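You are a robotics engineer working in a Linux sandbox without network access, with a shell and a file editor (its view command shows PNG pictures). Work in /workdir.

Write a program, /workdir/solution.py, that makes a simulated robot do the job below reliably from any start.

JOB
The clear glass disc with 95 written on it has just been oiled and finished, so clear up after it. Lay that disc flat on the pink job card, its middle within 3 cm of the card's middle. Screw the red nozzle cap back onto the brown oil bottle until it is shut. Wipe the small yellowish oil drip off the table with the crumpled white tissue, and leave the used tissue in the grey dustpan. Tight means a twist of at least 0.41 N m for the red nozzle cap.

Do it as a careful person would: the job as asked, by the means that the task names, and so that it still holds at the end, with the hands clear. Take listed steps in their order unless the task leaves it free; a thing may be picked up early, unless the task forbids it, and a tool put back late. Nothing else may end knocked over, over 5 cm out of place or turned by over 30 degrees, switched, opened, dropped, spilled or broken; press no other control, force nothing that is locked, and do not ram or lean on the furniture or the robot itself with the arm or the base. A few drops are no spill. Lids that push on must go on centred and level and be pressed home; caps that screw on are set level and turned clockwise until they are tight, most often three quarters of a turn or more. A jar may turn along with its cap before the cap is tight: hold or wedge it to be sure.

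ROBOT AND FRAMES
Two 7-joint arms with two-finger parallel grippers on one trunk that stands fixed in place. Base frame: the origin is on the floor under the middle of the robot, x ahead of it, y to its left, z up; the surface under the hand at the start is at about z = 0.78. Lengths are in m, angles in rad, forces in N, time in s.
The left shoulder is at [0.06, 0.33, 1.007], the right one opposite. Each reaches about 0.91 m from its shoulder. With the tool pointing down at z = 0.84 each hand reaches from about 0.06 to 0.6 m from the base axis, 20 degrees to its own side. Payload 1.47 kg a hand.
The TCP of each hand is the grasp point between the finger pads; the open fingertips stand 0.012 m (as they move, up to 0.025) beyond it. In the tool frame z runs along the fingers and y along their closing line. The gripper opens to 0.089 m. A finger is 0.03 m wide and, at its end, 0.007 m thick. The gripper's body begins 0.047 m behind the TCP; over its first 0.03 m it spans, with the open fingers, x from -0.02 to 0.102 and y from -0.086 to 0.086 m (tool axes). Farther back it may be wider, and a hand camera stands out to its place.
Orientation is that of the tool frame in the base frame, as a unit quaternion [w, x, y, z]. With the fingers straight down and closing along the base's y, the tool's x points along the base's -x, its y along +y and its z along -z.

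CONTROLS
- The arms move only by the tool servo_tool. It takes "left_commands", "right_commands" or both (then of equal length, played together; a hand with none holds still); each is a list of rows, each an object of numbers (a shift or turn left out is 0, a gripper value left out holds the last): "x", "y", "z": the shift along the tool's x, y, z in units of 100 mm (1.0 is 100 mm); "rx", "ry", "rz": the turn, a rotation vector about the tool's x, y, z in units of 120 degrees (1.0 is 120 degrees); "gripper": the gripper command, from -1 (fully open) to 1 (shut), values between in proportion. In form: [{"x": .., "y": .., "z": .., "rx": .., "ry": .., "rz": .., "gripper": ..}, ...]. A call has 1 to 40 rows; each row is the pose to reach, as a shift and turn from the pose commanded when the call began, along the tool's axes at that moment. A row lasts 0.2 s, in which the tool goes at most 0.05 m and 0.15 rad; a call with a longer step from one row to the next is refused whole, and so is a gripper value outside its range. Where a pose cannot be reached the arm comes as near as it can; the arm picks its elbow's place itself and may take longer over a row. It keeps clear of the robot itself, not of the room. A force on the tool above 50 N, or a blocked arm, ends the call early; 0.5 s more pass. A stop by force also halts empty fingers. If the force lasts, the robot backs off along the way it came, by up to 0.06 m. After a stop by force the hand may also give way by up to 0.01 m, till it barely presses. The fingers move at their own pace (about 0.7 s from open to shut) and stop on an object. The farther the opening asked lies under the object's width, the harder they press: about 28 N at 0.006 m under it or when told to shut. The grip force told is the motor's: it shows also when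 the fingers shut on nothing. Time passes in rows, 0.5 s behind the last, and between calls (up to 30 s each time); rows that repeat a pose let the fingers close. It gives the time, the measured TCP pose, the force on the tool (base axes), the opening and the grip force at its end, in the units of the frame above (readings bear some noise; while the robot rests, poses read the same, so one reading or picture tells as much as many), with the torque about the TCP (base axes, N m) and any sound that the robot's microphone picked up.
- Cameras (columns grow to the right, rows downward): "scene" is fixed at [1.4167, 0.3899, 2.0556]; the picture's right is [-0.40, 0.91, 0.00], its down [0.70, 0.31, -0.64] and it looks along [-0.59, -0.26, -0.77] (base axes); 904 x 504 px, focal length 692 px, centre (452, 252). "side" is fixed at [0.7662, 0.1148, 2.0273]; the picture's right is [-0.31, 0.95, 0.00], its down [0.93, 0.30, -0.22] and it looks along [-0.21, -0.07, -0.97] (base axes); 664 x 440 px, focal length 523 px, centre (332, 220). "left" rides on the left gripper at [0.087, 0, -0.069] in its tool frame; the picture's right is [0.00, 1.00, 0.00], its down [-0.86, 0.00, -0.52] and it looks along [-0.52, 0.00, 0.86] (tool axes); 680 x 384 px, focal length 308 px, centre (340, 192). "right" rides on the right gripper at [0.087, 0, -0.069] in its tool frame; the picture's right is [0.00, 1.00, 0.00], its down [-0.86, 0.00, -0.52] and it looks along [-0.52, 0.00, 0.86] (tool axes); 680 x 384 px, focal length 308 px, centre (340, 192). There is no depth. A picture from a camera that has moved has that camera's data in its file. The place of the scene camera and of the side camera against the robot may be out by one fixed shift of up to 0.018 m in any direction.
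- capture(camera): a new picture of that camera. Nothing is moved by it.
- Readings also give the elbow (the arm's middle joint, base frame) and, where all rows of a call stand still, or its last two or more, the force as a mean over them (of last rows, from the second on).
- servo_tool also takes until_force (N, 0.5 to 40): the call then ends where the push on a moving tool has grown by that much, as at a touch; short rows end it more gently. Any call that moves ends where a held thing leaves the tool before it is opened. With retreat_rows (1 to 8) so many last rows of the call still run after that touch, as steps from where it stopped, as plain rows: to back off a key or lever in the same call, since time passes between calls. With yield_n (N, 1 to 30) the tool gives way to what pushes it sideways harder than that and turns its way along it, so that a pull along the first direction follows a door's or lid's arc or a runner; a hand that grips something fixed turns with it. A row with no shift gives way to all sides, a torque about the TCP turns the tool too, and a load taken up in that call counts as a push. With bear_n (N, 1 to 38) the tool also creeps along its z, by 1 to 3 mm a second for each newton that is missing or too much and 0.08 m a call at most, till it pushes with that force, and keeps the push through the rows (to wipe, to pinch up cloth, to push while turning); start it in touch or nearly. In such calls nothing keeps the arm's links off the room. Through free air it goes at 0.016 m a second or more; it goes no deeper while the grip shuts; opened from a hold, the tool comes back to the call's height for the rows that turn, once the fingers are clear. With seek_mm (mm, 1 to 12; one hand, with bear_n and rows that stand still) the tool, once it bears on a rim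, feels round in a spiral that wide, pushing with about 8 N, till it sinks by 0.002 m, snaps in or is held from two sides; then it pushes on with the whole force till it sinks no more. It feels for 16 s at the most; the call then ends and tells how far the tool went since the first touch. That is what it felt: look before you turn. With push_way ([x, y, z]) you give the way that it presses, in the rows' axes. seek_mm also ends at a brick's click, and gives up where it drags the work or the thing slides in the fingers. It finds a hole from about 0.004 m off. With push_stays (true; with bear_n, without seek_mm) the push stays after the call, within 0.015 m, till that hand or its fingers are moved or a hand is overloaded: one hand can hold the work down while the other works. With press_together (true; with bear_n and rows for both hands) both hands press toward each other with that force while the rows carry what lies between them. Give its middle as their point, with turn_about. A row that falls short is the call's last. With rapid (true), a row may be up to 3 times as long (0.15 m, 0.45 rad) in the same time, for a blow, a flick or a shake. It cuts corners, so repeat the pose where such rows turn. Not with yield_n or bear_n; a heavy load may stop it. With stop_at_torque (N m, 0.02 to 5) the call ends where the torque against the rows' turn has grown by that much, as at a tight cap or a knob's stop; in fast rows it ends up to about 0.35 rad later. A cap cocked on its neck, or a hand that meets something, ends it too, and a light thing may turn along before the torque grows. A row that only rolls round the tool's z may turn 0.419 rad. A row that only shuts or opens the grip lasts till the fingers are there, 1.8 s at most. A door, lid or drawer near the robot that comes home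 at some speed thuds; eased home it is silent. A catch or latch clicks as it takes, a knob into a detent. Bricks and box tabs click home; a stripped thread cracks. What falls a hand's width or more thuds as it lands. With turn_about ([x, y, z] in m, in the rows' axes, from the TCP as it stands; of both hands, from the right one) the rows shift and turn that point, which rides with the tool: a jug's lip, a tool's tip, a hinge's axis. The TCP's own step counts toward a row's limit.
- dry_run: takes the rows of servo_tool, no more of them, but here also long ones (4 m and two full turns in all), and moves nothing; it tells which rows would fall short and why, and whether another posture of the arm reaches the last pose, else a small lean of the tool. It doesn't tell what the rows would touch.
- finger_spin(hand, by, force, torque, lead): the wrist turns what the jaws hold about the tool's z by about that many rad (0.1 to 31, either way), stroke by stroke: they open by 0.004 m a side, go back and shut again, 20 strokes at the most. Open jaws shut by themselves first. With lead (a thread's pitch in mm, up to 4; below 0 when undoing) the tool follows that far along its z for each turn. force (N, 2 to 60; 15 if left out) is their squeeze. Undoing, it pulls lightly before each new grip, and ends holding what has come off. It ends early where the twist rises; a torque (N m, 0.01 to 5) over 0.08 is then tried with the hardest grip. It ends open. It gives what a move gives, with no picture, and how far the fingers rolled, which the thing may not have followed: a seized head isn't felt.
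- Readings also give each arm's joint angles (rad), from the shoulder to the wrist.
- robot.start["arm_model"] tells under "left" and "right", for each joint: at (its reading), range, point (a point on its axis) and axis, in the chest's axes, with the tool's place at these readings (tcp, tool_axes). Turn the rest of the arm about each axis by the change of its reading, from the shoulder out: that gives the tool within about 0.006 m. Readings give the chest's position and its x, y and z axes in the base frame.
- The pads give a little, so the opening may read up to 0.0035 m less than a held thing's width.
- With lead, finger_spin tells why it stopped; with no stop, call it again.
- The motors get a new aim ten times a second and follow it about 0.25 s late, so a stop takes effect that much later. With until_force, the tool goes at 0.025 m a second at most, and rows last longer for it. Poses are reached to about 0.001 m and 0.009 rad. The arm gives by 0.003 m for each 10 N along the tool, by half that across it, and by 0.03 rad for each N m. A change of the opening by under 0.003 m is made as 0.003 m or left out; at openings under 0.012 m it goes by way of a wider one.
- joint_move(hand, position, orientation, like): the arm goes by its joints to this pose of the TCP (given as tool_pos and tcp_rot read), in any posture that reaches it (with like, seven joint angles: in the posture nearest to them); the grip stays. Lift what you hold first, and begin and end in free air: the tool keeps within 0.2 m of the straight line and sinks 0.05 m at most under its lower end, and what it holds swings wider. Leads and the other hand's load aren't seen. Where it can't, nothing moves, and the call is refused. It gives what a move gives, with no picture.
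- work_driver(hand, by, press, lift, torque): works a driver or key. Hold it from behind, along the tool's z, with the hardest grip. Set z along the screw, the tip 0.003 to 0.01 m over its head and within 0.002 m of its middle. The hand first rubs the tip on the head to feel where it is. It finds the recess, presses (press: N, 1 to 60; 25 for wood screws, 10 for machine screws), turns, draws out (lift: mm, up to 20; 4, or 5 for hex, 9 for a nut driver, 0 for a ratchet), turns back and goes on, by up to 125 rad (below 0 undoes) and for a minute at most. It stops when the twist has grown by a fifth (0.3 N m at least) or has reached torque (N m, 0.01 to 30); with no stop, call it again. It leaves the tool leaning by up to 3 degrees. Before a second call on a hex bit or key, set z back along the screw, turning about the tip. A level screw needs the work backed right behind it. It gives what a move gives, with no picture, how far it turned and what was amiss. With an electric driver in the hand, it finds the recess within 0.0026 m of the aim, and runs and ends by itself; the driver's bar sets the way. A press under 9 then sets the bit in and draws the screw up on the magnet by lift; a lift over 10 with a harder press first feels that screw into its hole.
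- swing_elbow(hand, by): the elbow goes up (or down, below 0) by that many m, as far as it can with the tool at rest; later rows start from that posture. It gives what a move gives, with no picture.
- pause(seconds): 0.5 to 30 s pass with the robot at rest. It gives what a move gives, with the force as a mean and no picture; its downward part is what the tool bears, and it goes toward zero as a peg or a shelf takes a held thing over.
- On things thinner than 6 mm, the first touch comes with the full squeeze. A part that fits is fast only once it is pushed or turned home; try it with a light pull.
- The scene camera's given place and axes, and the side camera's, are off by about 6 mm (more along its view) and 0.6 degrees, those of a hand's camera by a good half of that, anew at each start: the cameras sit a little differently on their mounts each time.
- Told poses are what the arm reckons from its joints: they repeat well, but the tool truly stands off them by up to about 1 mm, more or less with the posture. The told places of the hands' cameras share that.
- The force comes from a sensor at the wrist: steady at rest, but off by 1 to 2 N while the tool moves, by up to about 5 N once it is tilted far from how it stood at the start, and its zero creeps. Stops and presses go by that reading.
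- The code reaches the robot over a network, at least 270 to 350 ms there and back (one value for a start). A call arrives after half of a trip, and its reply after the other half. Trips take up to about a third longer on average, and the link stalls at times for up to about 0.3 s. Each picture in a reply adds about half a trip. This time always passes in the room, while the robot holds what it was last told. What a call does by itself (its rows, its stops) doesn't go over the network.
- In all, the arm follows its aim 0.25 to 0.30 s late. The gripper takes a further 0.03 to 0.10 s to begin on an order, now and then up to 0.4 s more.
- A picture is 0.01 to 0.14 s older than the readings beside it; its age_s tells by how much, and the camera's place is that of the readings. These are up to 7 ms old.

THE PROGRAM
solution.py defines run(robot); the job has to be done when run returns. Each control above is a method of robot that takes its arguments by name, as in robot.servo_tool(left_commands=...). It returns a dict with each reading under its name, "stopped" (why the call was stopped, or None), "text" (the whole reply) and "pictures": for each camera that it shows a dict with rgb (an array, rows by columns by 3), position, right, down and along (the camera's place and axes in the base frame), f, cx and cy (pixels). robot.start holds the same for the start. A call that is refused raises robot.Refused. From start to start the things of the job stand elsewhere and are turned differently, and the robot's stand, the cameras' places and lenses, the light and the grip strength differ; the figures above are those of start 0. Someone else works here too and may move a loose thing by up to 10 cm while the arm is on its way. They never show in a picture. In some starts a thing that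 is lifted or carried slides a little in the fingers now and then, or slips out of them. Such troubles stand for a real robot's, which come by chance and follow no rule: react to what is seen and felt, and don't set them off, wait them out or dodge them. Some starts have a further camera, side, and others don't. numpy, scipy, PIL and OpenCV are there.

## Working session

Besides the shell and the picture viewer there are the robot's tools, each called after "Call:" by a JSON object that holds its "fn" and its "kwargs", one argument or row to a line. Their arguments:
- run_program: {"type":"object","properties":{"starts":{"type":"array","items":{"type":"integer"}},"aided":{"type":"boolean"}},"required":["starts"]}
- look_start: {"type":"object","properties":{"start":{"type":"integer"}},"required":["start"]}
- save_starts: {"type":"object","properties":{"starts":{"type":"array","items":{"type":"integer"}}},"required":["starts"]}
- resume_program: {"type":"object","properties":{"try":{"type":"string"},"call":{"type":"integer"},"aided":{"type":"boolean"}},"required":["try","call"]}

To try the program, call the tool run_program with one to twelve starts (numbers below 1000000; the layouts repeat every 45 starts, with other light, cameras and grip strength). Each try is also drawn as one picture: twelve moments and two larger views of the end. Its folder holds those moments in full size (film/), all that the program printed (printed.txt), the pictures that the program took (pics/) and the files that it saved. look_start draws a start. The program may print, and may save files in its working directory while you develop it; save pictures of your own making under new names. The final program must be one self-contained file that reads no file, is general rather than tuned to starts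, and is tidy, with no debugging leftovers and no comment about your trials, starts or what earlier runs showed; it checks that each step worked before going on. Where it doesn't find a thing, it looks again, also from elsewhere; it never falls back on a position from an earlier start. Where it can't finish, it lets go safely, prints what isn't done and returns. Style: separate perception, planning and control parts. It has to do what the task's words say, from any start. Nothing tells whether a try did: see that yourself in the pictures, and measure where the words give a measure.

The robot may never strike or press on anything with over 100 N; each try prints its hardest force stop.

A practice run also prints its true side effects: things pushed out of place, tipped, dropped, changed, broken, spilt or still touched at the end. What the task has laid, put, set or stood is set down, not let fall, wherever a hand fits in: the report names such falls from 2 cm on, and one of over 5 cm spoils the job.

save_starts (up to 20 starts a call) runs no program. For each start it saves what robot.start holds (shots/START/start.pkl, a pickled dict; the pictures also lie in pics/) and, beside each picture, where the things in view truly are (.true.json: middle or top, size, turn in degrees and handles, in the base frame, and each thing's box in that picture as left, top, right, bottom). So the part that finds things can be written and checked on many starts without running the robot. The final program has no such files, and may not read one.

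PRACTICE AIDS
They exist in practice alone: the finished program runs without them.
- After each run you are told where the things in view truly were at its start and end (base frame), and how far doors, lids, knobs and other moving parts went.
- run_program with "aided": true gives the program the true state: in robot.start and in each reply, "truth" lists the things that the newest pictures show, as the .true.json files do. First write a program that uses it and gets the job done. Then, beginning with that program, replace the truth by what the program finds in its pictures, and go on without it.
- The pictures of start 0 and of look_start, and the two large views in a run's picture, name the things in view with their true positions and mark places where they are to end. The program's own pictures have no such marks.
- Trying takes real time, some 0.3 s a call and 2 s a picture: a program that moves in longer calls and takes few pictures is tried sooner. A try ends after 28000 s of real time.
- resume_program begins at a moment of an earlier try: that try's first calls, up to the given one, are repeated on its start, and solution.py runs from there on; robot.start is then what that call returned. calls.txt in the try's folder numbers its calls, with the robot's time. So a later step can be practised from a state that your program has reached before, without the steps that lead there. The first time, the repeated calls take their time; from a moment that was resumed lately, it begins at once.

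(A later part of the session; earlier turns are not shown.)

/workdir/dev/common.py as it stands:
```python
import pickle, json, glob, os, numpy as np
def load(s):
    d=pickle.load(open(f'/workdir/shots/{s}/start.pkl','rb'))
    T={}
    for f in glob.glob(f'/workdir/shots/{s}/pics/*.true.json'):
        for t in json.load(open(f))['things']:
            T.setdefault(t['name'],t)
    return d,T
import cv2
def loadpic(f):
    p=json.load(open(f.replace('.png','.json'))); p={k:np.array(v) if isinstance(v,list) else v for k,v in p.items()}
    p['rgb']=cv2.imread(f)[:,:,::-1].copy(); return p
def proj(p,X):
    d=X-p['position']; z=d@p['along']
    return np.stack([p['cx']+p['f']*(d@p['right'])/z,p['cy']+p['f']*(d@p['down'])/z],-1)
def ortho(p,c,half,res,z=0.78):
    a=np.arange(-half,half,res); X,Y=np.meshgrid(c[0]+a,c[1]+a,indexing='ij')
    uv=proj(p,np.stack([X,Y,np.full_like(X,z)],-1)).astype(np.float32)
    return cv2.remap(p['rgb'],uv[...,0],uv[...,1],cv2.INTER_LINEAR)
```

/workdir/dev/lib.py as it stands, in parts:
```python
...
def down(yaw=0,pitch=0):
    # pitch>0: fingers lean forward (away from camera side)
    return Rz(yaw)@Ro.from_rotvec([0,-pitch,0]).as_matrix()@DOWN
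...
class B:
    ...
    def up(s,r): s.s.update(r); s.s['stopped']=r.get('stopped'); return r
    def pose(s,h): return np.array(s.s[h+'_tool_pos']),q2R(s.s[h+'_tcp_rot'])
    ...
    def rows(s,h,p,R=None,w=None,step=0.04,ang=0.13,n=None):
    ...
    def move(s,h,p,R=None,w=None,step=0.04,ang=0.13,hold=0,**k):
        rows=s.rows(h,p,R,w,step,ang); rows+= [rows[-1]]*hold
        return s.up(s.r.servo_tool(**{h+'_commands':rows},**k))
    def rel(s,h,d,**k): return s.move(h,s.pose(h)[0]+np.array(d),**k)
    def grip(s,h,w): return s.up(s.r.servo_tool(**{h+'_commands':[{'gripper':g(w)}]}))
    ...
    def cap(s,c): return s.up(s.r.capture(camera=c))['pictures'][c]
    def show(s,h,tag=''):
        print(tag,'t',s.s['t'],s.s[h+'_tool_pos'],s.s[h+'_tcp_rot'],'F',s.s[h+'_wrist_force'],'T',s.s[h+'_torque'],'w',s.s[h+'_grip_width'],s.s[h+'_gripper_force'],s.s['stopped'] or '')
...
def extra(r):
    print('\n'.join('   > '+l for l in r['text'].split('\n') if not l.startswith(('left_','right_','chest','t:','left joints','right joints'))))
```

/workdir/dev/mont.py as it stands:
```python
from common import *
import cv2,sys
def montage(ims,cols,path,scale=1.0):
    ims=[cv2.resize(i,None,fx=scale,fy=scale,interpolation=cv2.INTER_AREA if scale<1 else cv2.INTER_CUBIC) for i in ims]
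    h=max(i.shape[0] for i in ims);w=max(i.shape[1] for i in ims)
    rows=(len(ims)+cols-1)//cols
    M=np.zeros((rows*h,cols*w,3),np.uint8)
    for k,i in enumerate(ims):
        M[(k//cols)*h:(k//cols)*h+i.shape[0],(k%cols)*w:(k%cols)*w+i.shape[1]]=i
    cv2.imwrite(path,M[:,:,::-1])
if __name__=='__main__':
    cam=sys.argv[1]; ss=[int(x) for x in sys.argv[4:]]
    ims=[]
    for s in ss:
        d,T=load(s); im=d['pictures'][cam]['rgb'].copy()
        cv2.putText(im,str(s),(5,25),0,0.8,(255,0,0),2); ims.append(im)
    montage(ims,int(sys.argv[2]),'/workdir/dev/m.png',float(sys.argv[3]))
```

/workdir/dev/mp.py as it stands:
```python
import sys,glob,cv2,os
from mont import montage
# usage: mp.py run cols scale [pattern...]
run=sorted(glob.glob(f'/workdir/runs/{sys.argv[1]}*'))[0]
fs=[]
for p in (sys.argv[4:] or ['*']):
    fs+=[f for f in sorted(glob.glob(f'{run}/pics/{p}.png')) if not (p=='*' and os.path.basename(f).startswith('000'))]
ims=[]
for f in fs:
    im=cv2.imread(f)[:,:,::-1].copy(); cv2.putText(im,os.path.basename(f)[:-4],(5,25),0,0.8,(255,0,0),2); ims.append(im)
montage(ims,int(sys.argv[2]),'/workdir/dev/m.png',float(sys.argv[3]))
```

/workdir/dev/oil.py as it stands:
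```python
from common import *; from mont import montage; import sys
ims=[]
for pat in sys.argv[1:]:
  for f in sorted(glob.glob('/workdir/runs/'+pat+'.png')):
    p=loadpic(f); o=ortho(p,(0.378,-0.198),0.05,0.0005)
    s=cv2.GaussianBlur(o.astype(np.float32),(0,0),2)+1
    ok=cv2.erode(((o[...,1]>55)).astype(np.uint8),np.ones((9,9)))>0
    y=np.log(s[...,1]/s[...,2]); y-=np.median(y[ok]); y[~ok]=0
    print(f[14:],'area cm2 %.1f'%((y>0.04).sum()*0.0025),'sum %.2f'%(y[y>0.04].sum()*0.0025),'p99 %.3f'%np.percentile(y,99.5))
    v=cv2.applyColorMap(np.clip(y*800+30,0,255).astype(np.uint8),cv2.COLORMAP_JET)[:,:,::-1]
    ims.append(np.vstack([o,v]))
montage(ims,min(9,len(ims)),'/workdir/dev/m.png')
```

View /workdir/dev/m.png

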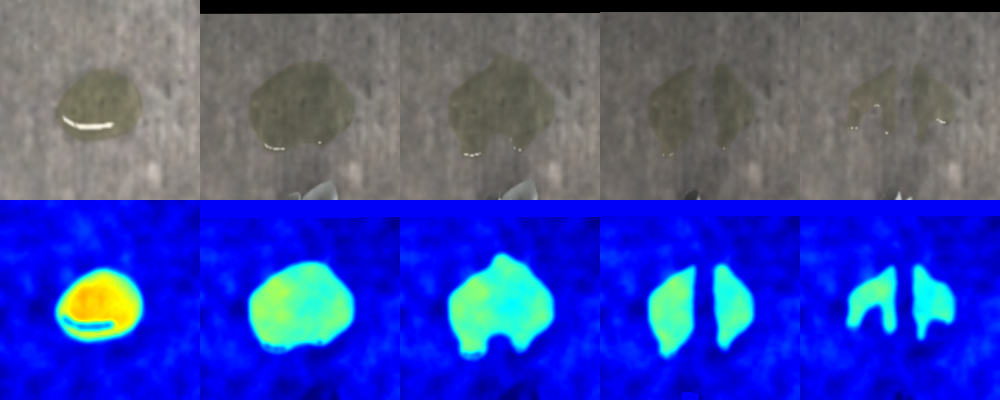

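```bash
cd /workdir/dev
cat > /workdir/solution.py <<'E'
import sys; sys.path.insert(0,'/workdir/dev')
from lib import *
def run(robot):
    b=B(robot); h='right'; C='crumpled tissue'
    R=down(0)
    drip=np.array([0.378,-0.198])
    def look():
        b.move(h,[drip[0]+0.05,drip[1],0.85],R); b.cap(h)
    def path(pts,**k):
        p0=b.pose(h)[0]; rows=[dict(zip('xyz',map(float,10*R.T@(np.array(p)-p0)))) for p in pts]
        r=b.up(robot.servo_tool(right_commands=rows,**k)); b.show(h,'path'); extra(r)
    b.rel(h,[0,0,-0.007]); b.grip(h,0.022); b.show(h); b.cap(h)
    look(); b.cap('left')
    z=0.811
    b.move(h,[drip[0],drip[1]-0.05,z+0.003],R,step=0.02)
    path([(drip[0],drip[1]+y,z) for y in np.arange(-0.05,0.051,0.008)]); b.cap('left')
    look()
    z=0.809
    b.move(h,[drip[0],drip[1]+0.05,z+0.003],R,step=0.02)
    path([(drip[0],drip[1]-y,z) for y in np.arange(-0.05,0.051,0.008)]); b.cap('left')
    look()
E
```

```text
(no output)
```

Call:
{"fn": "resume_program", "kwargs": {
  "try": "010_start0",
  "call": 3
}}

```text
start 0: the program ran to its end; ended at 33 s after 16 calls; force stops 0; side effects: tissue is still touched; picture: runs/013_start0/film.png
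truly, at the start (base frame, m): seamed glass disc middle [0.403, 0.028, 0.782], turned 143.0 degrees; job card middle [0.281, 0.427, 0.781], turned -5.0 degrees; oil bottle middle [0.713, 0.114, 0.834], turned -70.0 degrees; crumpled tissue middle [0.534, -0.35, 0.796], its own corners [[0.505, -0.325, 0.78], [0.511, -0.379, 0.792], [0.556, -0.37, 0.78], [0.56, -0.34, 0.79]], 26% lying open; dustpan top [0.941, -0.259, 0.785], turned -93.0 degrees; red nozzle cap middle [0.54, 0.24, 0.802], turned -90.0 degrees; curled sandpaper middle [0.621, -0.182, 0.801], its own corners [[0.658, -0.207, 0.83], [0.583, -0.16, 0.83], [0.592, -0.144, 0.81], [0.668, -0.19, 0.809]], 36% lying open
truly, at the end (base frame, m): seamed glass disc middle [0.403, 0.028, 0.782], turned 143.0 degrees; job card middle [0.281, 0.427, 0.781], turned -5.0 degrees; oil bottle middle [0.713, 0.114, 0.834], turned -70.0 degrees; crumpled tissue middle [0.436, -0.199, 0.836], its own corners [[0.406, -0.199, 0.819], [0.409, -0.208, 0.83], [0.459, -0.223, 0.827], [0.461, -0.19, 0.827]], 14% lying open; dustpan top [0.941, -0.259, 0.785], turned -93.0 degrees; curled sandpaper middle [0.621, -0.182, 0.801], its own corners [[0.658, -0.207, 0.83], [0.583, -0.16, 0.83], [0.592, -0.144, 0.81], [0.668, -0.19, 0.809]], 36% lying open; red nozzle cap middle [0.54, 0.24, 0.802], turned -90.0 degrees
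 t 14.8 [0.5308, -0.3499, 0.815] [0.001, 0.0, 1.0, 0.001] F [0.2, -0.4, -0.2] T [0.05, 0.03, 0.0] w 0.0218 0.0 
path t 23.3 [0.3781, -0.1523, 0.8118] [0.0, 0.0, 1.0, -0.002] F [-0.3, -0.3, 0.0] T [0.04, -0.05, 0.0] w 0.0218 0.1 

path t 30.9 [0.3772, -0.2439, 0.8092] [0.003, 0.0, 1.0, 0.0] F [-0.2, 0.1, 0.0] T [-0.02, -0.02, 0.0] w 0.0218 0.4
```

```bash
cd /workdir/dev; python3 oil.py '009*/pics/002_right' '013*/pics/0[0-9][0-9]_right'; cp m.png m1.png; python3 - <<'E'
from common import *; from mont import montage
ims=[]
for f in sorted(glob.glob('/workdir/runs/013*/pics/*.png')):
    im=cv2.imread(f)[:,:,::-1]
    ims.append(im[200:340,230:440] if 'left' in f else im[170:310,240:450])
montage(ims,4,'m.png',2)
a=cv2.imread('m.png');b=cv2.imread('m1.png'); w=max(a.shape[1],b.shape[1])
cv2.imwrite('m.png',np.vstack([np.pad(x,((0,0),(0,w-x.shape[1]),(0,0))) for x in (a,b)]))
E
```

```text
009_start0/pics/002_right.png area cm2 12.5 sum 1.69 p99 0.180
013_start0/pics/008_right.png area cm2 0.0 sum 0.00 p99 0.000
013_start0/pics/010_right.png area cm2 12.3 sum 1.63 p99 0.170
013_start0/pics/018_right.png area cm2 19.8 sum 2.16 p99 0.131
013_start0/pics/024_right.png area cm2 20.8 sum 2.20 p99 0.129
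numpy/_core/fromnumeric.py:3860: RuntimeWarning: Mean of empty slice.
  return _methods._mean(a, axis=axis, dtype=dtype,
numpy/_core/_methods.py:144: RuntimeWarning: invalid value encountered in divide
  ret = ret.dtype.type(ret / rcount)
```

View /workdir/dev/m.png

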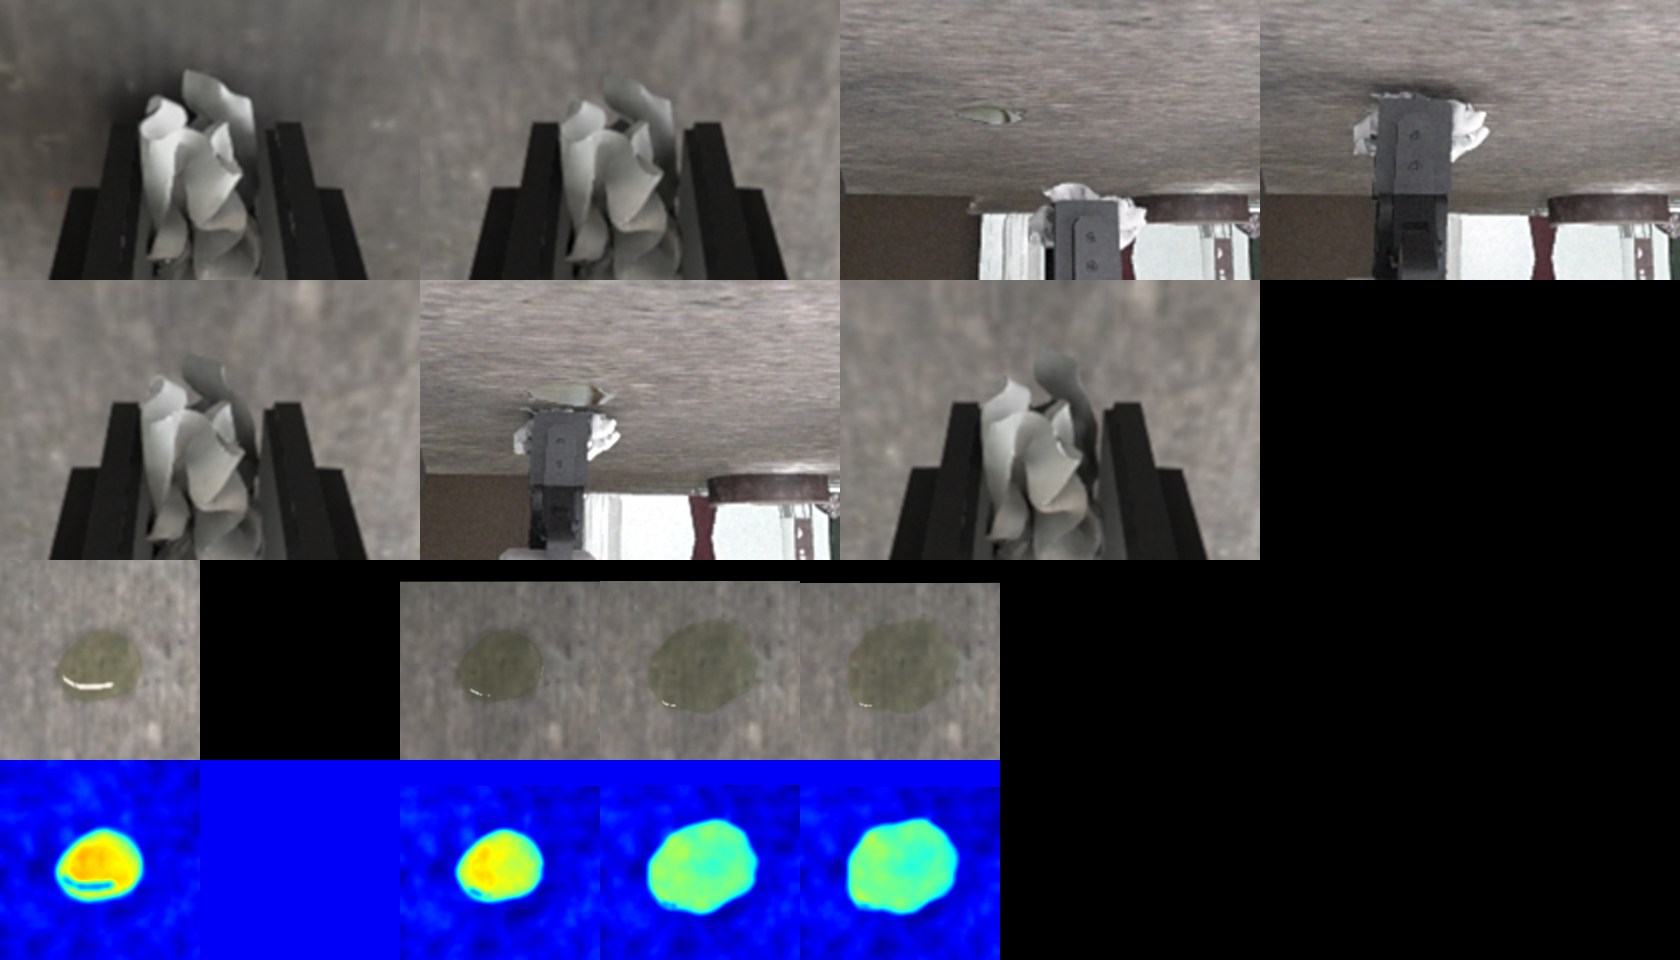

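```bash
cd /workdir/dev
cat > show2.sh <<'E'
python3 oil.py '009*/pics/002_right' "$1*/pics/0[0-9][0-9]_right" 2>/dev/null; cp m.png m1.png; python3 - $1 <<'F'
from common import *; from mont import montage; import sys
ims=[]
for f in sorted(glob.glob(f'/workdir/runs/{sys.argv[1]}*/pics/*.png')):
    im=cv2.imread(f)[:,:,::-1]
    ims.append(im[200:340,230:440] if 'left' in f else im[160:300,240:450])
montage(ims,6,'m.png',1.4)
a=cv2.imread('m.png');b=cv2.imread('m1.png'); w=max(a.shape[1],b.shape[1])
cv2.imwrite('m.png',np.vstack([np.pad(x,((0,0),(0,w-x.shape[1]),(0,0))) for x in (a,b)]))
F
E
cat > /workdir/solution.py <<'E'
import sys; sys.path.insert(0,'/workdir/dev')
from lib import *
def run(robot):
    b=B(robot); h='right'; C='crumpled tissue'
    R=down(0)
    drip=np.array([0.378,-0.198])
    def look():
        b.move(h,[drip[0]+0.05,drip[1],0.85],R); b.cap(h)
    def path(pts,**k):
        p0=b.pose(h)[0]; rows=[dict(zip('xyz',map(float,10*R.T@(np.array(p)-p0)))) for p in pts]
        r=b.up(robot.servo_tool(right_commands=rows,**k)); b.show(h,'path'); extra(r)
    b.rel(h,[0,0,0.007]); b.grip(h,0.0); b.show(h)
    b.rel(h,[0,0,0.03])
    look(); b.cap('left')
    for z0,z1 in ((0.826,0.818),(0.818,0.811),(0.811,0.807)):
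        b.move(h,[drip[0]-0.005,drip[1],z0+0.003],R,step=0.02)
        n=26
        path([(drip[0]-0.005+0.012*np.sin(4*np.pi*i/n),drip[1]+0.012*(np.cos(4*np.pi*i/n)),z0+(z1-z0)*i/n) for i in range(n+1)]); b.cap('left')
        look()
E
```

```text
(no output)
```

Call:
{"fn": "resume_program", "kwargs": {
  "try": "010_start0",
  "call": 3
}}

```text
start 0: the program ran to its end; ended at 45 s after 21 calls; force stops 0; side effects: tissue is still touched; picture: runs/014_start0/film.png
truly, at the start (base frame, m): seamed glass disc middle [0.403, 0.028, 0.782], turned 143.0 degrees; job card middle [0.281, 0.427, 0.781], turned -5.0 degrees; oil bottle middle [0.713, 0.114, 0.834], turned -70.0 degrees; crumpled tissue middle [0.534, -0.35, 0.796], its own corners [[0.505, -0.325, 0.78], [0.511, -0.379, 0.792], [0.556, -0.37, 0.78], [0.56, -0.34, 0.79]], 26% lying open; dustpan top [0.941, -0.259, 0.785], turned -93.0 degrees; red nozzle cap middle [0.54, 0.24, 0.802], turned -90.0 degrees; curled sandpaper middle [0.621, -0.182, 0.801], its own corners [[0.658, -0.207, 0.83], [0.583, -0.16, 0.83], [0.592, -0.144, 0.81], [0.668, -0.19, 0.809]], 36% lying open
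truly, at the end (base frame, m): seamed glass disc middle [0.403, 0.028, 0.782], turned 143.0 degrees; job card middle [0.281, 0.427, 0.781], turned -5.0 degrees; oil bottle middle [0.713, 0.114, 0.834], turned -70.0 degrees; crumpled tissue middle [0.434, -0.199, 0.824], its own corners [[0.432, -0.179, 0.821], [0.418, -0.218, 0.825], [0.455, -0.225, 0.821], [0.45, -0.194, 0.822]], 15% lying open; dustpan top [0.941, -0.259, 0.785], turned -93.0 degrees; curled sandpaper middle [0.621, -0.182, 0.801], its own corners [[0.658, -0.207, 0.83], [0.583, -0.16, 0.83], [0.592, -0.144, 0.81], [0.668, -0.19, 0.809]], 36% lying open; red nozzle cap middle [0.54, 0.24, 0.802], turned -90.0 degrees
 t 10.6 [0.5309, -0.3494, 0.8286] [0.001, 0.0, 1.0, 0.001] F [0.1, -0.2, -0.1] T [0.02, 0.01, 0.0] w 0.0027 27.8 
path t 22.2 [0.3737, -0.1863, 0.8176] [-0.001, 0.0, 1.0, 0.002] F [-0.3, 0.1, 0.1] T [-0.03, -0.03, 0.0] w 0.0027 27.8 

path t 32.4 [0.3732, -0.1863, 0.8119] [0.0, -0.001, 1.0, 0.002] F [-0.6, 0.0, 0.0] T [-0.01, -0.04, 0.0] w 0.0027 28.1 

path t 42.5 [0.3719, -0.1864, 0.8078] [-0.002, 0.0, 1.0, -0.003] F [-3.1, -1.3, 4.5] T [-0.02, 0.06, 0.0] w 0.0027 27.8
```

```bash
cd /workdir/dev; bash show2.sh 014
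```

```text
009_start0/pics/002_right.png area cm2 12.5 sum 1.69 p99 0.180
014_start0/pics/010_right.png area cm2 12.4 sum 1.66 p99 0.172
014_start0/pics/017_right.png area cm2 20.6 sum 2.00 p99 0.122
014_start0/pics/023_right.png area cm2 9.9 sum 0.92 p99 0.116
014_start0/pics/029_right.png area cm2 1.6 sum 0.13 p99 0.095
```

View /workdir/dev/m.png

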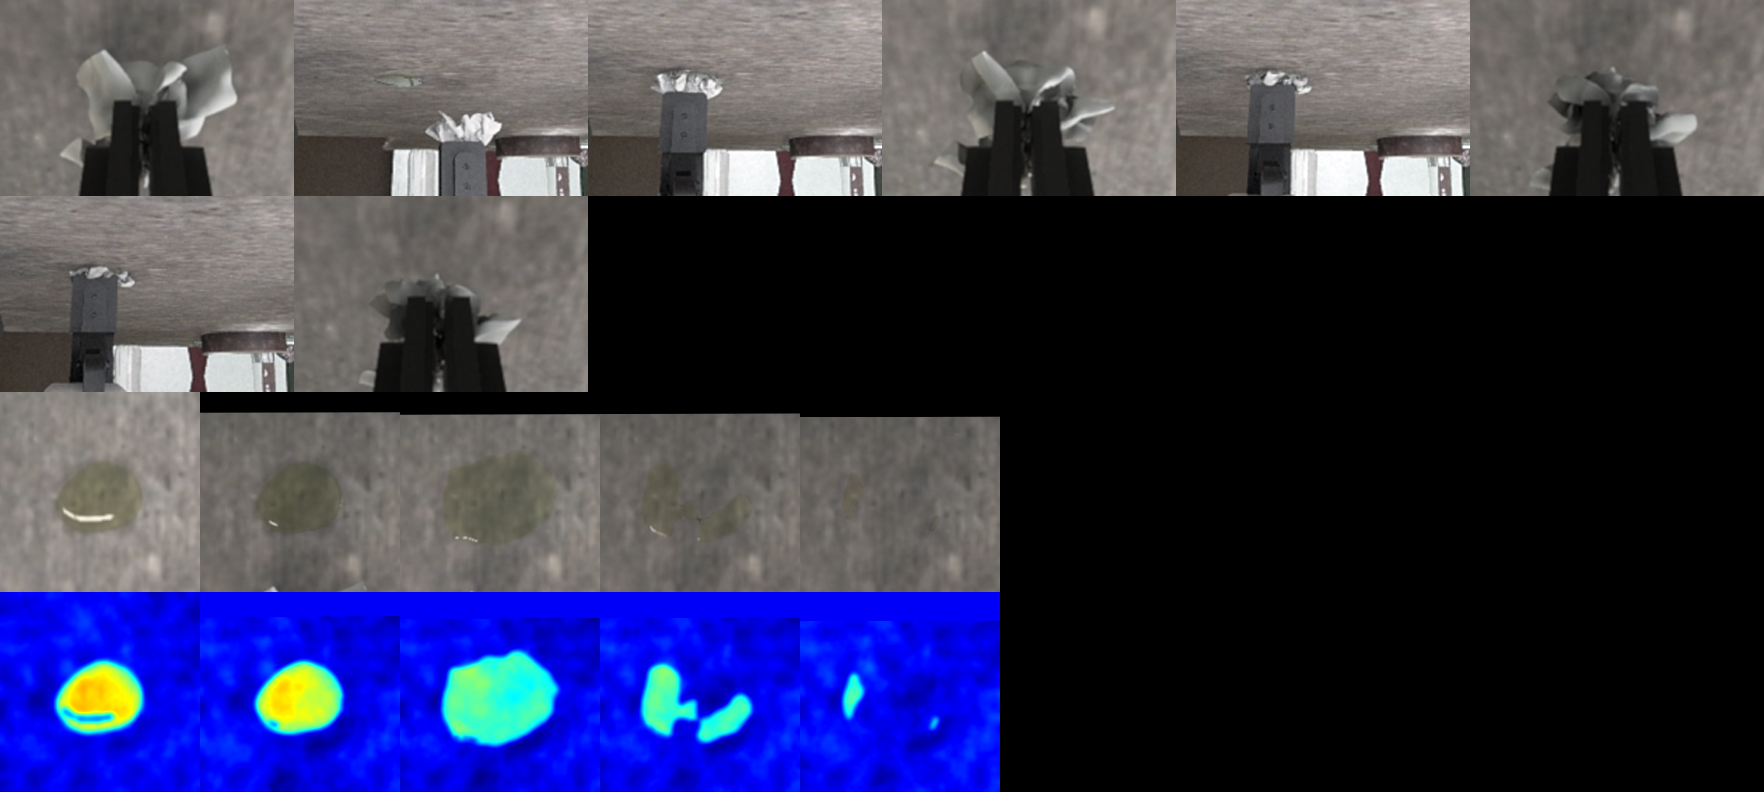

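```bash
cd /workdir/dev
cat > /workdir/solution.py <<'E'
import sys; sys.path.insert(0,'/workdir/dev')
from lib import *
def run(robot):
    b=B(robot)
    def dry(h,poses):
        p0,R0=b.pose(h); rows=[]
        for p,R in poses:
            d=R0.T@(np.array(p)-p0); rv=Ro.from_matrix(R0.T@R).as_rotvec()
            row=dict(zip('xyz',map(float,d*10))); row.update(zip(('rx','ry','rz'),map(float,rv/(2*np.pi/3)))); rows.append(row)
        return robot.dry_run(**{h+'_commands':rows})['text']
    b.move('right',[0.40,-0.15,0.93],down(0))
    b.move('left',[0.40,0.22,1.08],down(np.radians(-85),np.radians(59))); b.show('left'); b.cap('left')
    b.move('right',[0.40,-0.15,0.93],down(np.radians(-90))); b.cap('left')
    b.move('left',[0.40,0.22,1.05],down(0)); 
    b.move('left',[0.40,0.33,0.9],down(np.radians(90))); 
    for yaw in (90,180):
        b.move('left',[0.40,0.33,0.9],down(np.radians(yaw))); 
        for y in (0.33,0.25,0.41):
            print(yaw,y,dry('left',[([x,y,0.797],down(np.radians(yaw))) for x in (0.35,0.30,0.28,0.26,0.25,0.24,0.23,0.22)]))
    b.move('right',[0.6,-0.2,1.05],down(np.radians(-170))); b.show('right')
    b.move('right',[0.80,-0.22,1.05],down(np.radians(10-180),np.radians(-45))); b.show('right'); b.cap('right'); print(b.s['right_joint angles'])
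    b.move('right',[0.84,-0.24,0.95],down(np.radians(10-180),np.radians(-45))); b.show('right'); b.cap('right')
    b.move('right',[0.72,-0.24,0.92],down(np.radians(0-180),np.radians(-70))); b.show('right'); b.cap('right')
    b.move('right',[0.84,-0.24,0.95],down(np.radians(10-180),np.radians(-45)))
    for th in (30,45,55):
        print(th,dry('right',[([x,-0.24,0.83],down(np.radians(6-180),np.radians(-th))) for x in (0.82,0.84,0.86,0.88,0.90,0.92,0.94)]))
E
```

```text
(no output)
```

Call:
{"fn": "run_program", "kwargs": {
  "starts": [0]
}}

```text
start 0: the program ran to its end; ended at 38 s after 26 calls; force stops 0; side effects: none; picture: runs/015_start0/film.png
truly, at the start (base frame, m): seamed glass disc middle [0.403, 0.028, 0.782], turned 143.0 degrees; job card middle [0.281, 0.427, 0.781], turned -5.0 degrees; oil bottle middle [0.713, 0.114, 0.834], turned -70.0 degrees; crumpled tissue middle [0.534, -0.35, 0.796], its own corners [[0.505, -0.325, 0.78], [0.511, -0.379, 0.792], [0.556, -0.37, 0.78], [0.56, -0.34, 0.79]], 26% lying open; dustpan top [0.941, -0.259, 0.785], turned -93.0 degrees; red nozzle cap middle [0.54, 0.24, 0.802], turned -90.0 degrees; curled sandpaper middle [0.621, -0.182, 0.801], its own corners [[0.658, -0.207, 0.83], [0.583, -0.16, 0.83], [0.592, -0.144, 0.81], [0.668, -0.19, 0.809]], 36% lying open
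truly, at the end (base frame, m): seamed glass disc middle [0.403, 0.028, 0.782], turned 143.0 degrees; job card middle [0.281, 0.427, 0.781], turned -5.0 degrees; oil bottle middle [0.713, 0.114, 0.834], turned -70.0 degrees; crumpled tissue middle [0.534, -0.35, 0.796], its own corners [[0.505, -0.325, 0.78], [0.511, -0.379, 0.792], [0.556, -0.37, 0.78], [0.56, -0.34, 0.79]], 26% lying open; dustpan top [0.941, -0.259, 0.785], turned -93.0 degrees; dustpan middle [0.943, -0.221, 0.812], turned -93.0 degrees; red nozzle cap middle [0.54, 0.24, 0.802], turned -90.0 degrees; curled sandpaper middle [0.621, -0.182, 0.801], its own corners [[0.658, -0.207, 0.83], [0.583, -0.16, 0.83], [0.592, -0.144, 0.81], [0.668, -0.19, 0.809]], 36% lying open; thread end middle [0.903, -0.019, 0.781]; curled sandpaper middle [0.909, 0.106, 0.804], its own corners [[0.951, 0.152, 0.83], [0.869, 0.057, 0.83], [0.856, 0.069, 0.809], [0.938, 0.164, 0.809]], 32% lying open; order slip middle [1.006, -0.579, 0.781], its own corners [[0.882, -0.545, 0.781], [1.016, -0.708, 0.781], [1.13, -0.614, 0.781], [0.997, -0.451, 0.78]], 100% lying open; order slip middle [1.018, -0.574, 0.78], its own corners [[0.9, -0.523, 0.78], [1.01, -0.702, 0.78], [1.136, -0.624, 0.78], [1.026, -0.446, 0.78]], 100% lying open; order slip middle [1.009, -0.579, 0.781], its own corners [[0.886, -0.542, 0.783], [1.015, -0.708, 0.783], [1.132, -0.617, 0.782], [1.003, -0.451, 0.781]], 100% lying open; order slip middle [1.014, -0.579, 0.782], its own corners [[0.893, -0.537, 0.783], [1.014, -0.707, 0.785], [1.135, -0.621, 0.783], [1.013, -0.451, 0.781]], 100% lying open; order slip middle [1.017, -0.578, 0.781], its own corners [[0.898, -0.531, 0.781], [1.014, -0.706, 0.782], [1.137, -0.625, 0.782], [1.021, -0.45, 0.781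]], 100% lying open; order slip middle [1.013, -0.582, 0.783], its own corners [[0.89, -0.543, 0.785], [1.017, -0.71, 0.786], [1.135, -0.621, 0.784], [1.008, -0.454, 0.782]], 100% lying open
 t 5.2 [0.3892, 0.2107, 1.0866] [0.3, 0.488, 0.772, -0.275] F [-0.1, -0.1, -0.3] T [-0.01, -0.01, 0.01] w 0.0887 0.1 
90 0.33 left hand would fall short: row 8 (row 8: joint 4 at its end (1 is at the shoulder); short by 0.008 m and 0.0 rad; another posture of the arm reaches the last pose)
90 0.25 every row is in reach
90 0.41 every row is in reach
180 0.33 left hand would fall short: row 8 (row 8: joint 2, 4 at its end (1 is at the shoulder); short by 0.006 m and 0.0 rad; another posture of the arm reaches the last pose)
180 0.25 every row is in reach
180 0.41 every row is in reach
 t 25.6 [0.5999, -0.2008, 1.0495] [-0.002, 0.996, 0.086, 0.0] F [0.2, -0.1, 0.0] T [0.03, 0.01, -0.01] w 0.0887 0.0 
 t 28.1 [0.8002, -0.2199, 1.0491] [-0.032, 0.921, 0.083, 0.38] F [-0.4, -0.1, -0.3] T [0.01, -0.04, -0.02] w 0.0887 0.1 
[0.492, 0.499, -0.417, 1.527, 0.471, 0.394, -0.344]
 t 30.8 [0.8401, -0.2401, 0.9514] [-0.032, 0.921, 0.079, 0.381] F [-0.3, -0.2, -0.3] T [0.02, -0.04, -0.01] w 0.0887 0.0 
 t 33.7 [0.72, -0.2397, 0.9194] [-0.001, 0.82, -0.001, 0.573] F [-0.6, 0.0, 0.2] T [-0.01, 0.05, -0.03] w 0.0887 0.0 
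30 right hand would fall short: row 5, 6, 7 (row 5: the arm is stretched; short by 0.008 m and 0.0 rad; no clear posture reaches the last pose from here)
45 right hand would fall short: row 7 (row 7: the arm is stretched; short by 0.01 m and 0.0 rad; no clear posture reaches the last pose from here)
55 every row is in reach
```

```bash
cd /workdir/dev; python3 mp.py 015 2 1.3; cut -c1-500 ../runs/015*/printed.txt | head -5
```

```text
 t 5.2 [0.3892, 0.2107, 1.0866] [0.3, 0.488, 0.772, -0.275] F [-0.1, -0.1, -0.3] T [-0.01, -0.01, 0.01] w 0.0887 0.1 
90 0.33 left hand would fall short: row 8 (row 8: joint 4 at its end (1 is at the shoulder); short by 0.008 m and 0.0 rad; another posture of the arm reaches the last pose)
90 0.25 every row is in reach
90 0.41 every row is in reach
180 0.33 left hand would fall short: row 8 (row 8: joint 2, 4 at its end (1 is at the shoulder); short by 0.006 m and 0.0 rad; another posture of the arm reaches the last pose)
```

View /workdir/dev/m.png

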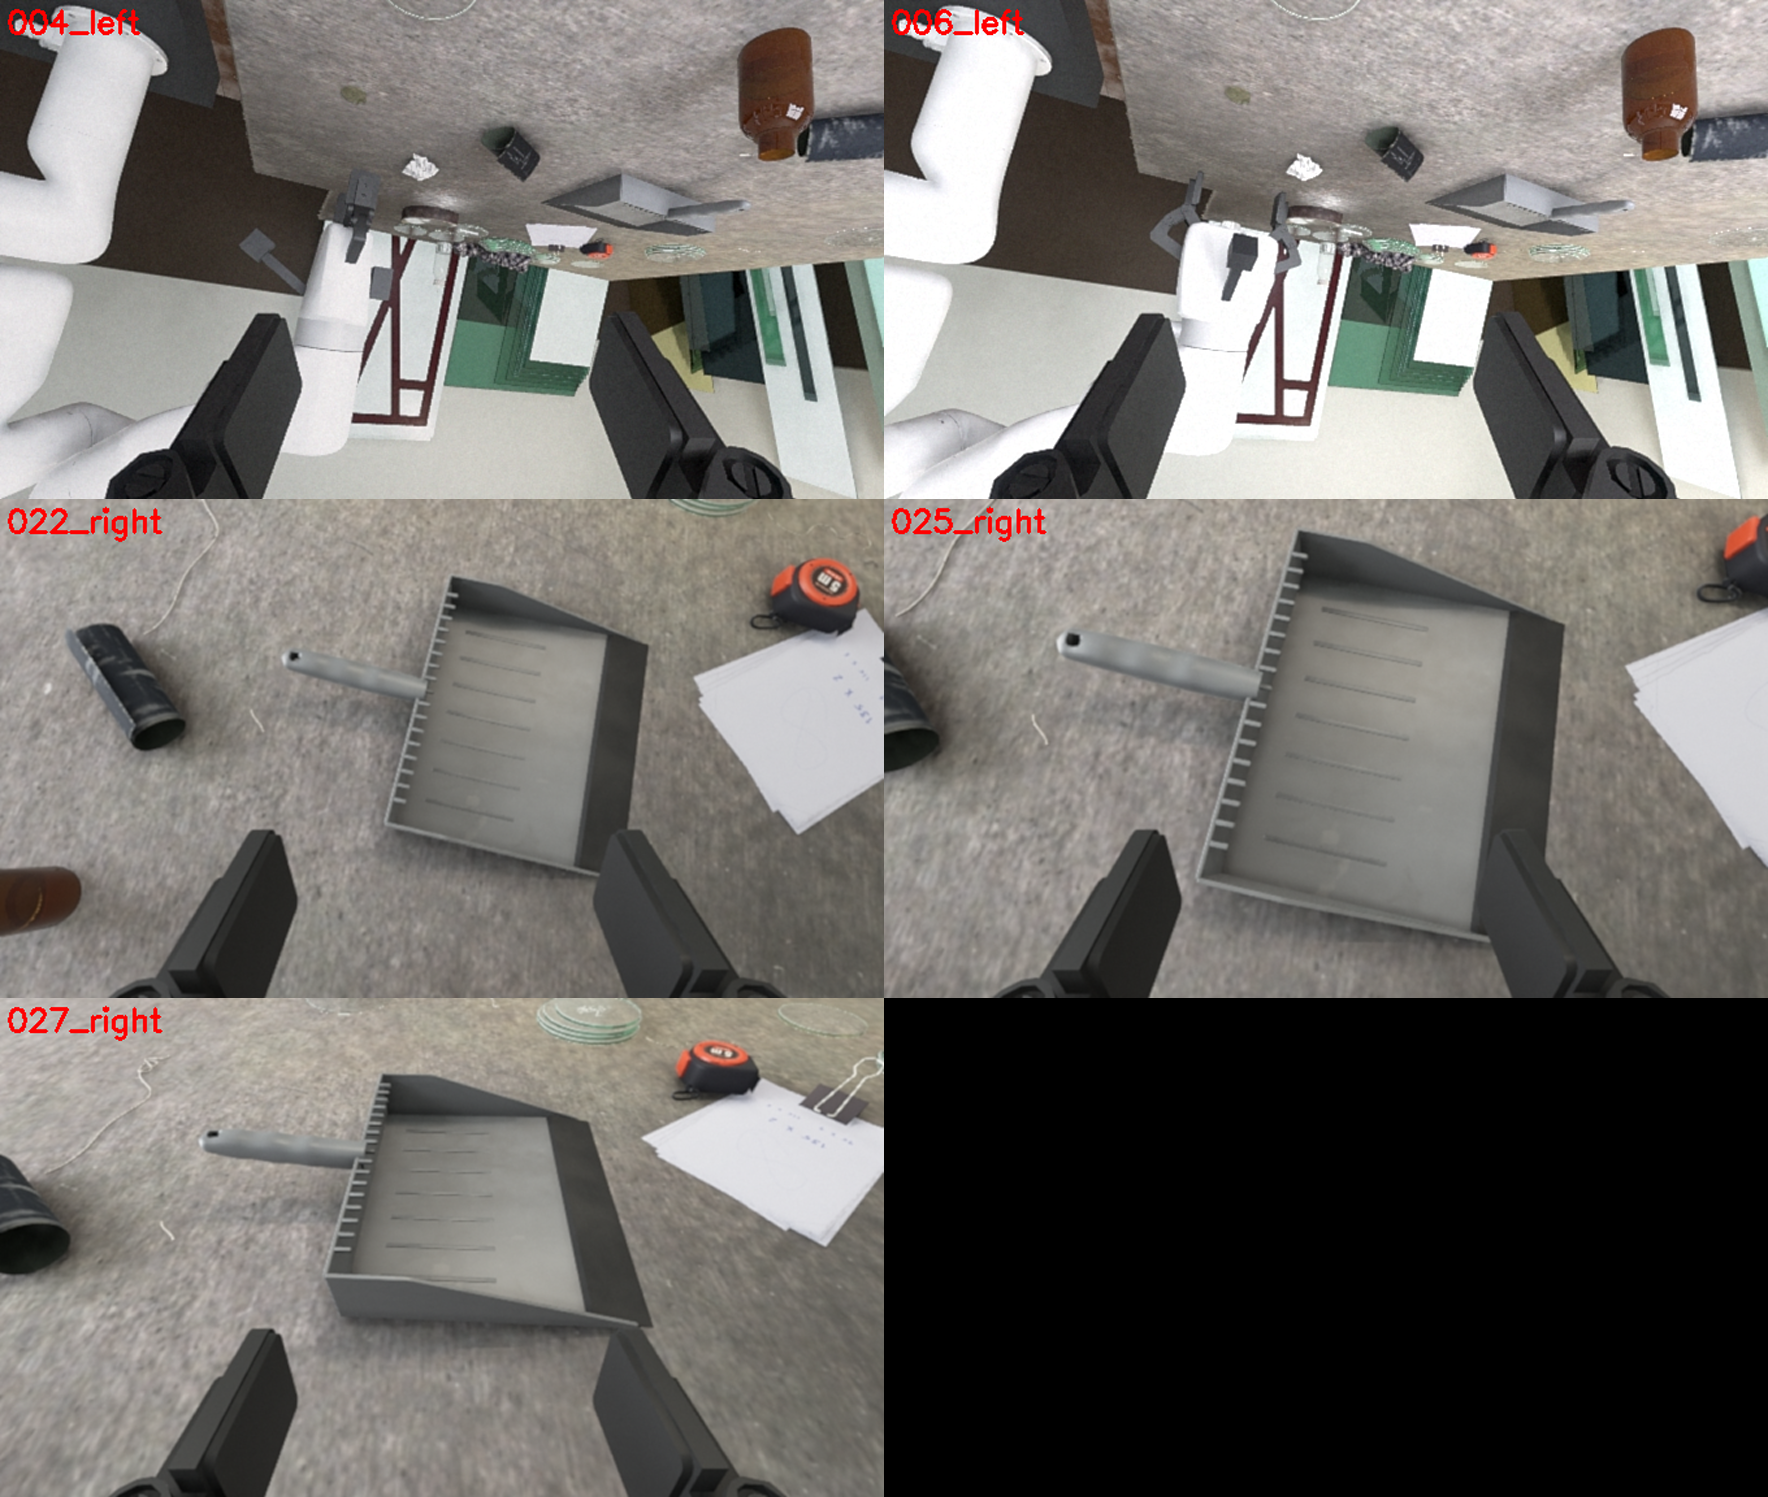

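```bash
cd /workdir/dev; cat > t2.py <<'E'
from common import *; from mont import montage
np.set_printoptions(precision=4,suppress=True)
ims=[]
for n in ('004','006'):
    p=loadpic(glob.glob(f'/workdir/runs/015*/pics/{n}_left.png')[0])
    xs=np.arange(-0.13,0.13,0.0005); zs=np.arange(0.28,-0.04,-0.0005); Z,X=np.meshgrid(zs,xs,indexing='ij')
    uv=proj(p,np.stack([0.4+X,np.full_like(X,-0.15),0.93+Z],-1)).astype(np.float32)
    o=cv2.remap(p['rgb'],uv[...,0],uv[...,1],cv2.INTER_CUBIC); o=(255*(o/255.)**0.7).astype(np.uint8)
    for v in np.arange(-0.12,0.13,0.02):
        c=int((v+0.13)/0.0005); o[::6,c]=(255,0,0); cv2.putText(o,'%d'%round(v*100),(c-8,630),0,0.4,(255,0,0))
    for v in np.arange(-0.02,0.28,0.02):
        r=int((0.28-v)/0.0005); o[r,::6]=(255,0,0); cv2.putText(o,'%d'%round(v*100),(0,r),0,0.4,(255,0,0))
    ims.append(o)
montage(ims,2,'m.png')
P=[loadpic(glob.glob(f'/workdir/runs/015*/pics/{n}_right.png')[0]) for n in ('022','025','027')]
off=[(0,499),(884,499),(0,998)]
pts={'back top far':[(452,577),(1299,531),(383,1075)],'back top near':[(386,824),(1197,878),(326,1275)],'knee far':[(491,584),(1366,543),(433,1076)],
'knee near':[(441,840),(1282,900),(406,1279)],'lip far':[(648,646),(1564,625),(589,1122)],'lip near':[None,None,(652,1327)],'lip in far':[(607,634),(1509,611),(547,1117)],'lip in near':[(575,865),(1472,927),(585,1311)],
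'handle end':[(282,657),(1057,643),(199,1139)],'handle root':[(426,688),(1259,684),(364,1155)],'back bottom near':[None,None,(341,1316)]}
c=np.array([0.941,-0.259,0.78]); a=np.radians(-93); Rm=np.array([[np.cos(a),np.sin(a),0],[-np.sin(a),np.cos(a),0],[0,0,1]])
for k,v in pts.items():
    A=np.zeros((3,3));b=np.zeros(3);n=0
    for p,o,u in zip(P,off,v):
        if u is None: continue
        u=(np.array(u)-o)/1.3; d=p['along']+p['right']*(u[0]-340)/p['f']+p['down']*(u[1]-192)/p['f']; d/=np.linalg.norm(d)
        M=np.eye(3)-np.outer(d,d); A+=M; b+=M@p['position']; n+=1; last=(p,d)
    X=np.linalg.solve(A,b) if n>1 else last[0]['position']+last[1]*(0.781-last[0]['position'][2])/last[1][2]
    print(k,Rm@(X-c))
E
python3 t2.py
```

```text
back top far [-0.0827  0.1156  0.044 ]
back top near [-0.083  -0.1233  0.0451]
knee far [-0.038   0.1188  0.0419]
knee near [-0.0347 -0.1245  0.0457]
lip far [ 0.129   0.1166 -0.0018]
lip near [ 0.1277 -0.1236  0.001 ]
lip in far [0.0842 0.1173 0.002 ]
lip in near [ 0.0838 -0.1183  0.0089]
handle end [-0.2091 -0.0056  0.0522]
handle root [-0.0816  0.0012  0.0373]
back bottom near [-0.0822 -0.1265  0.001 ]
```

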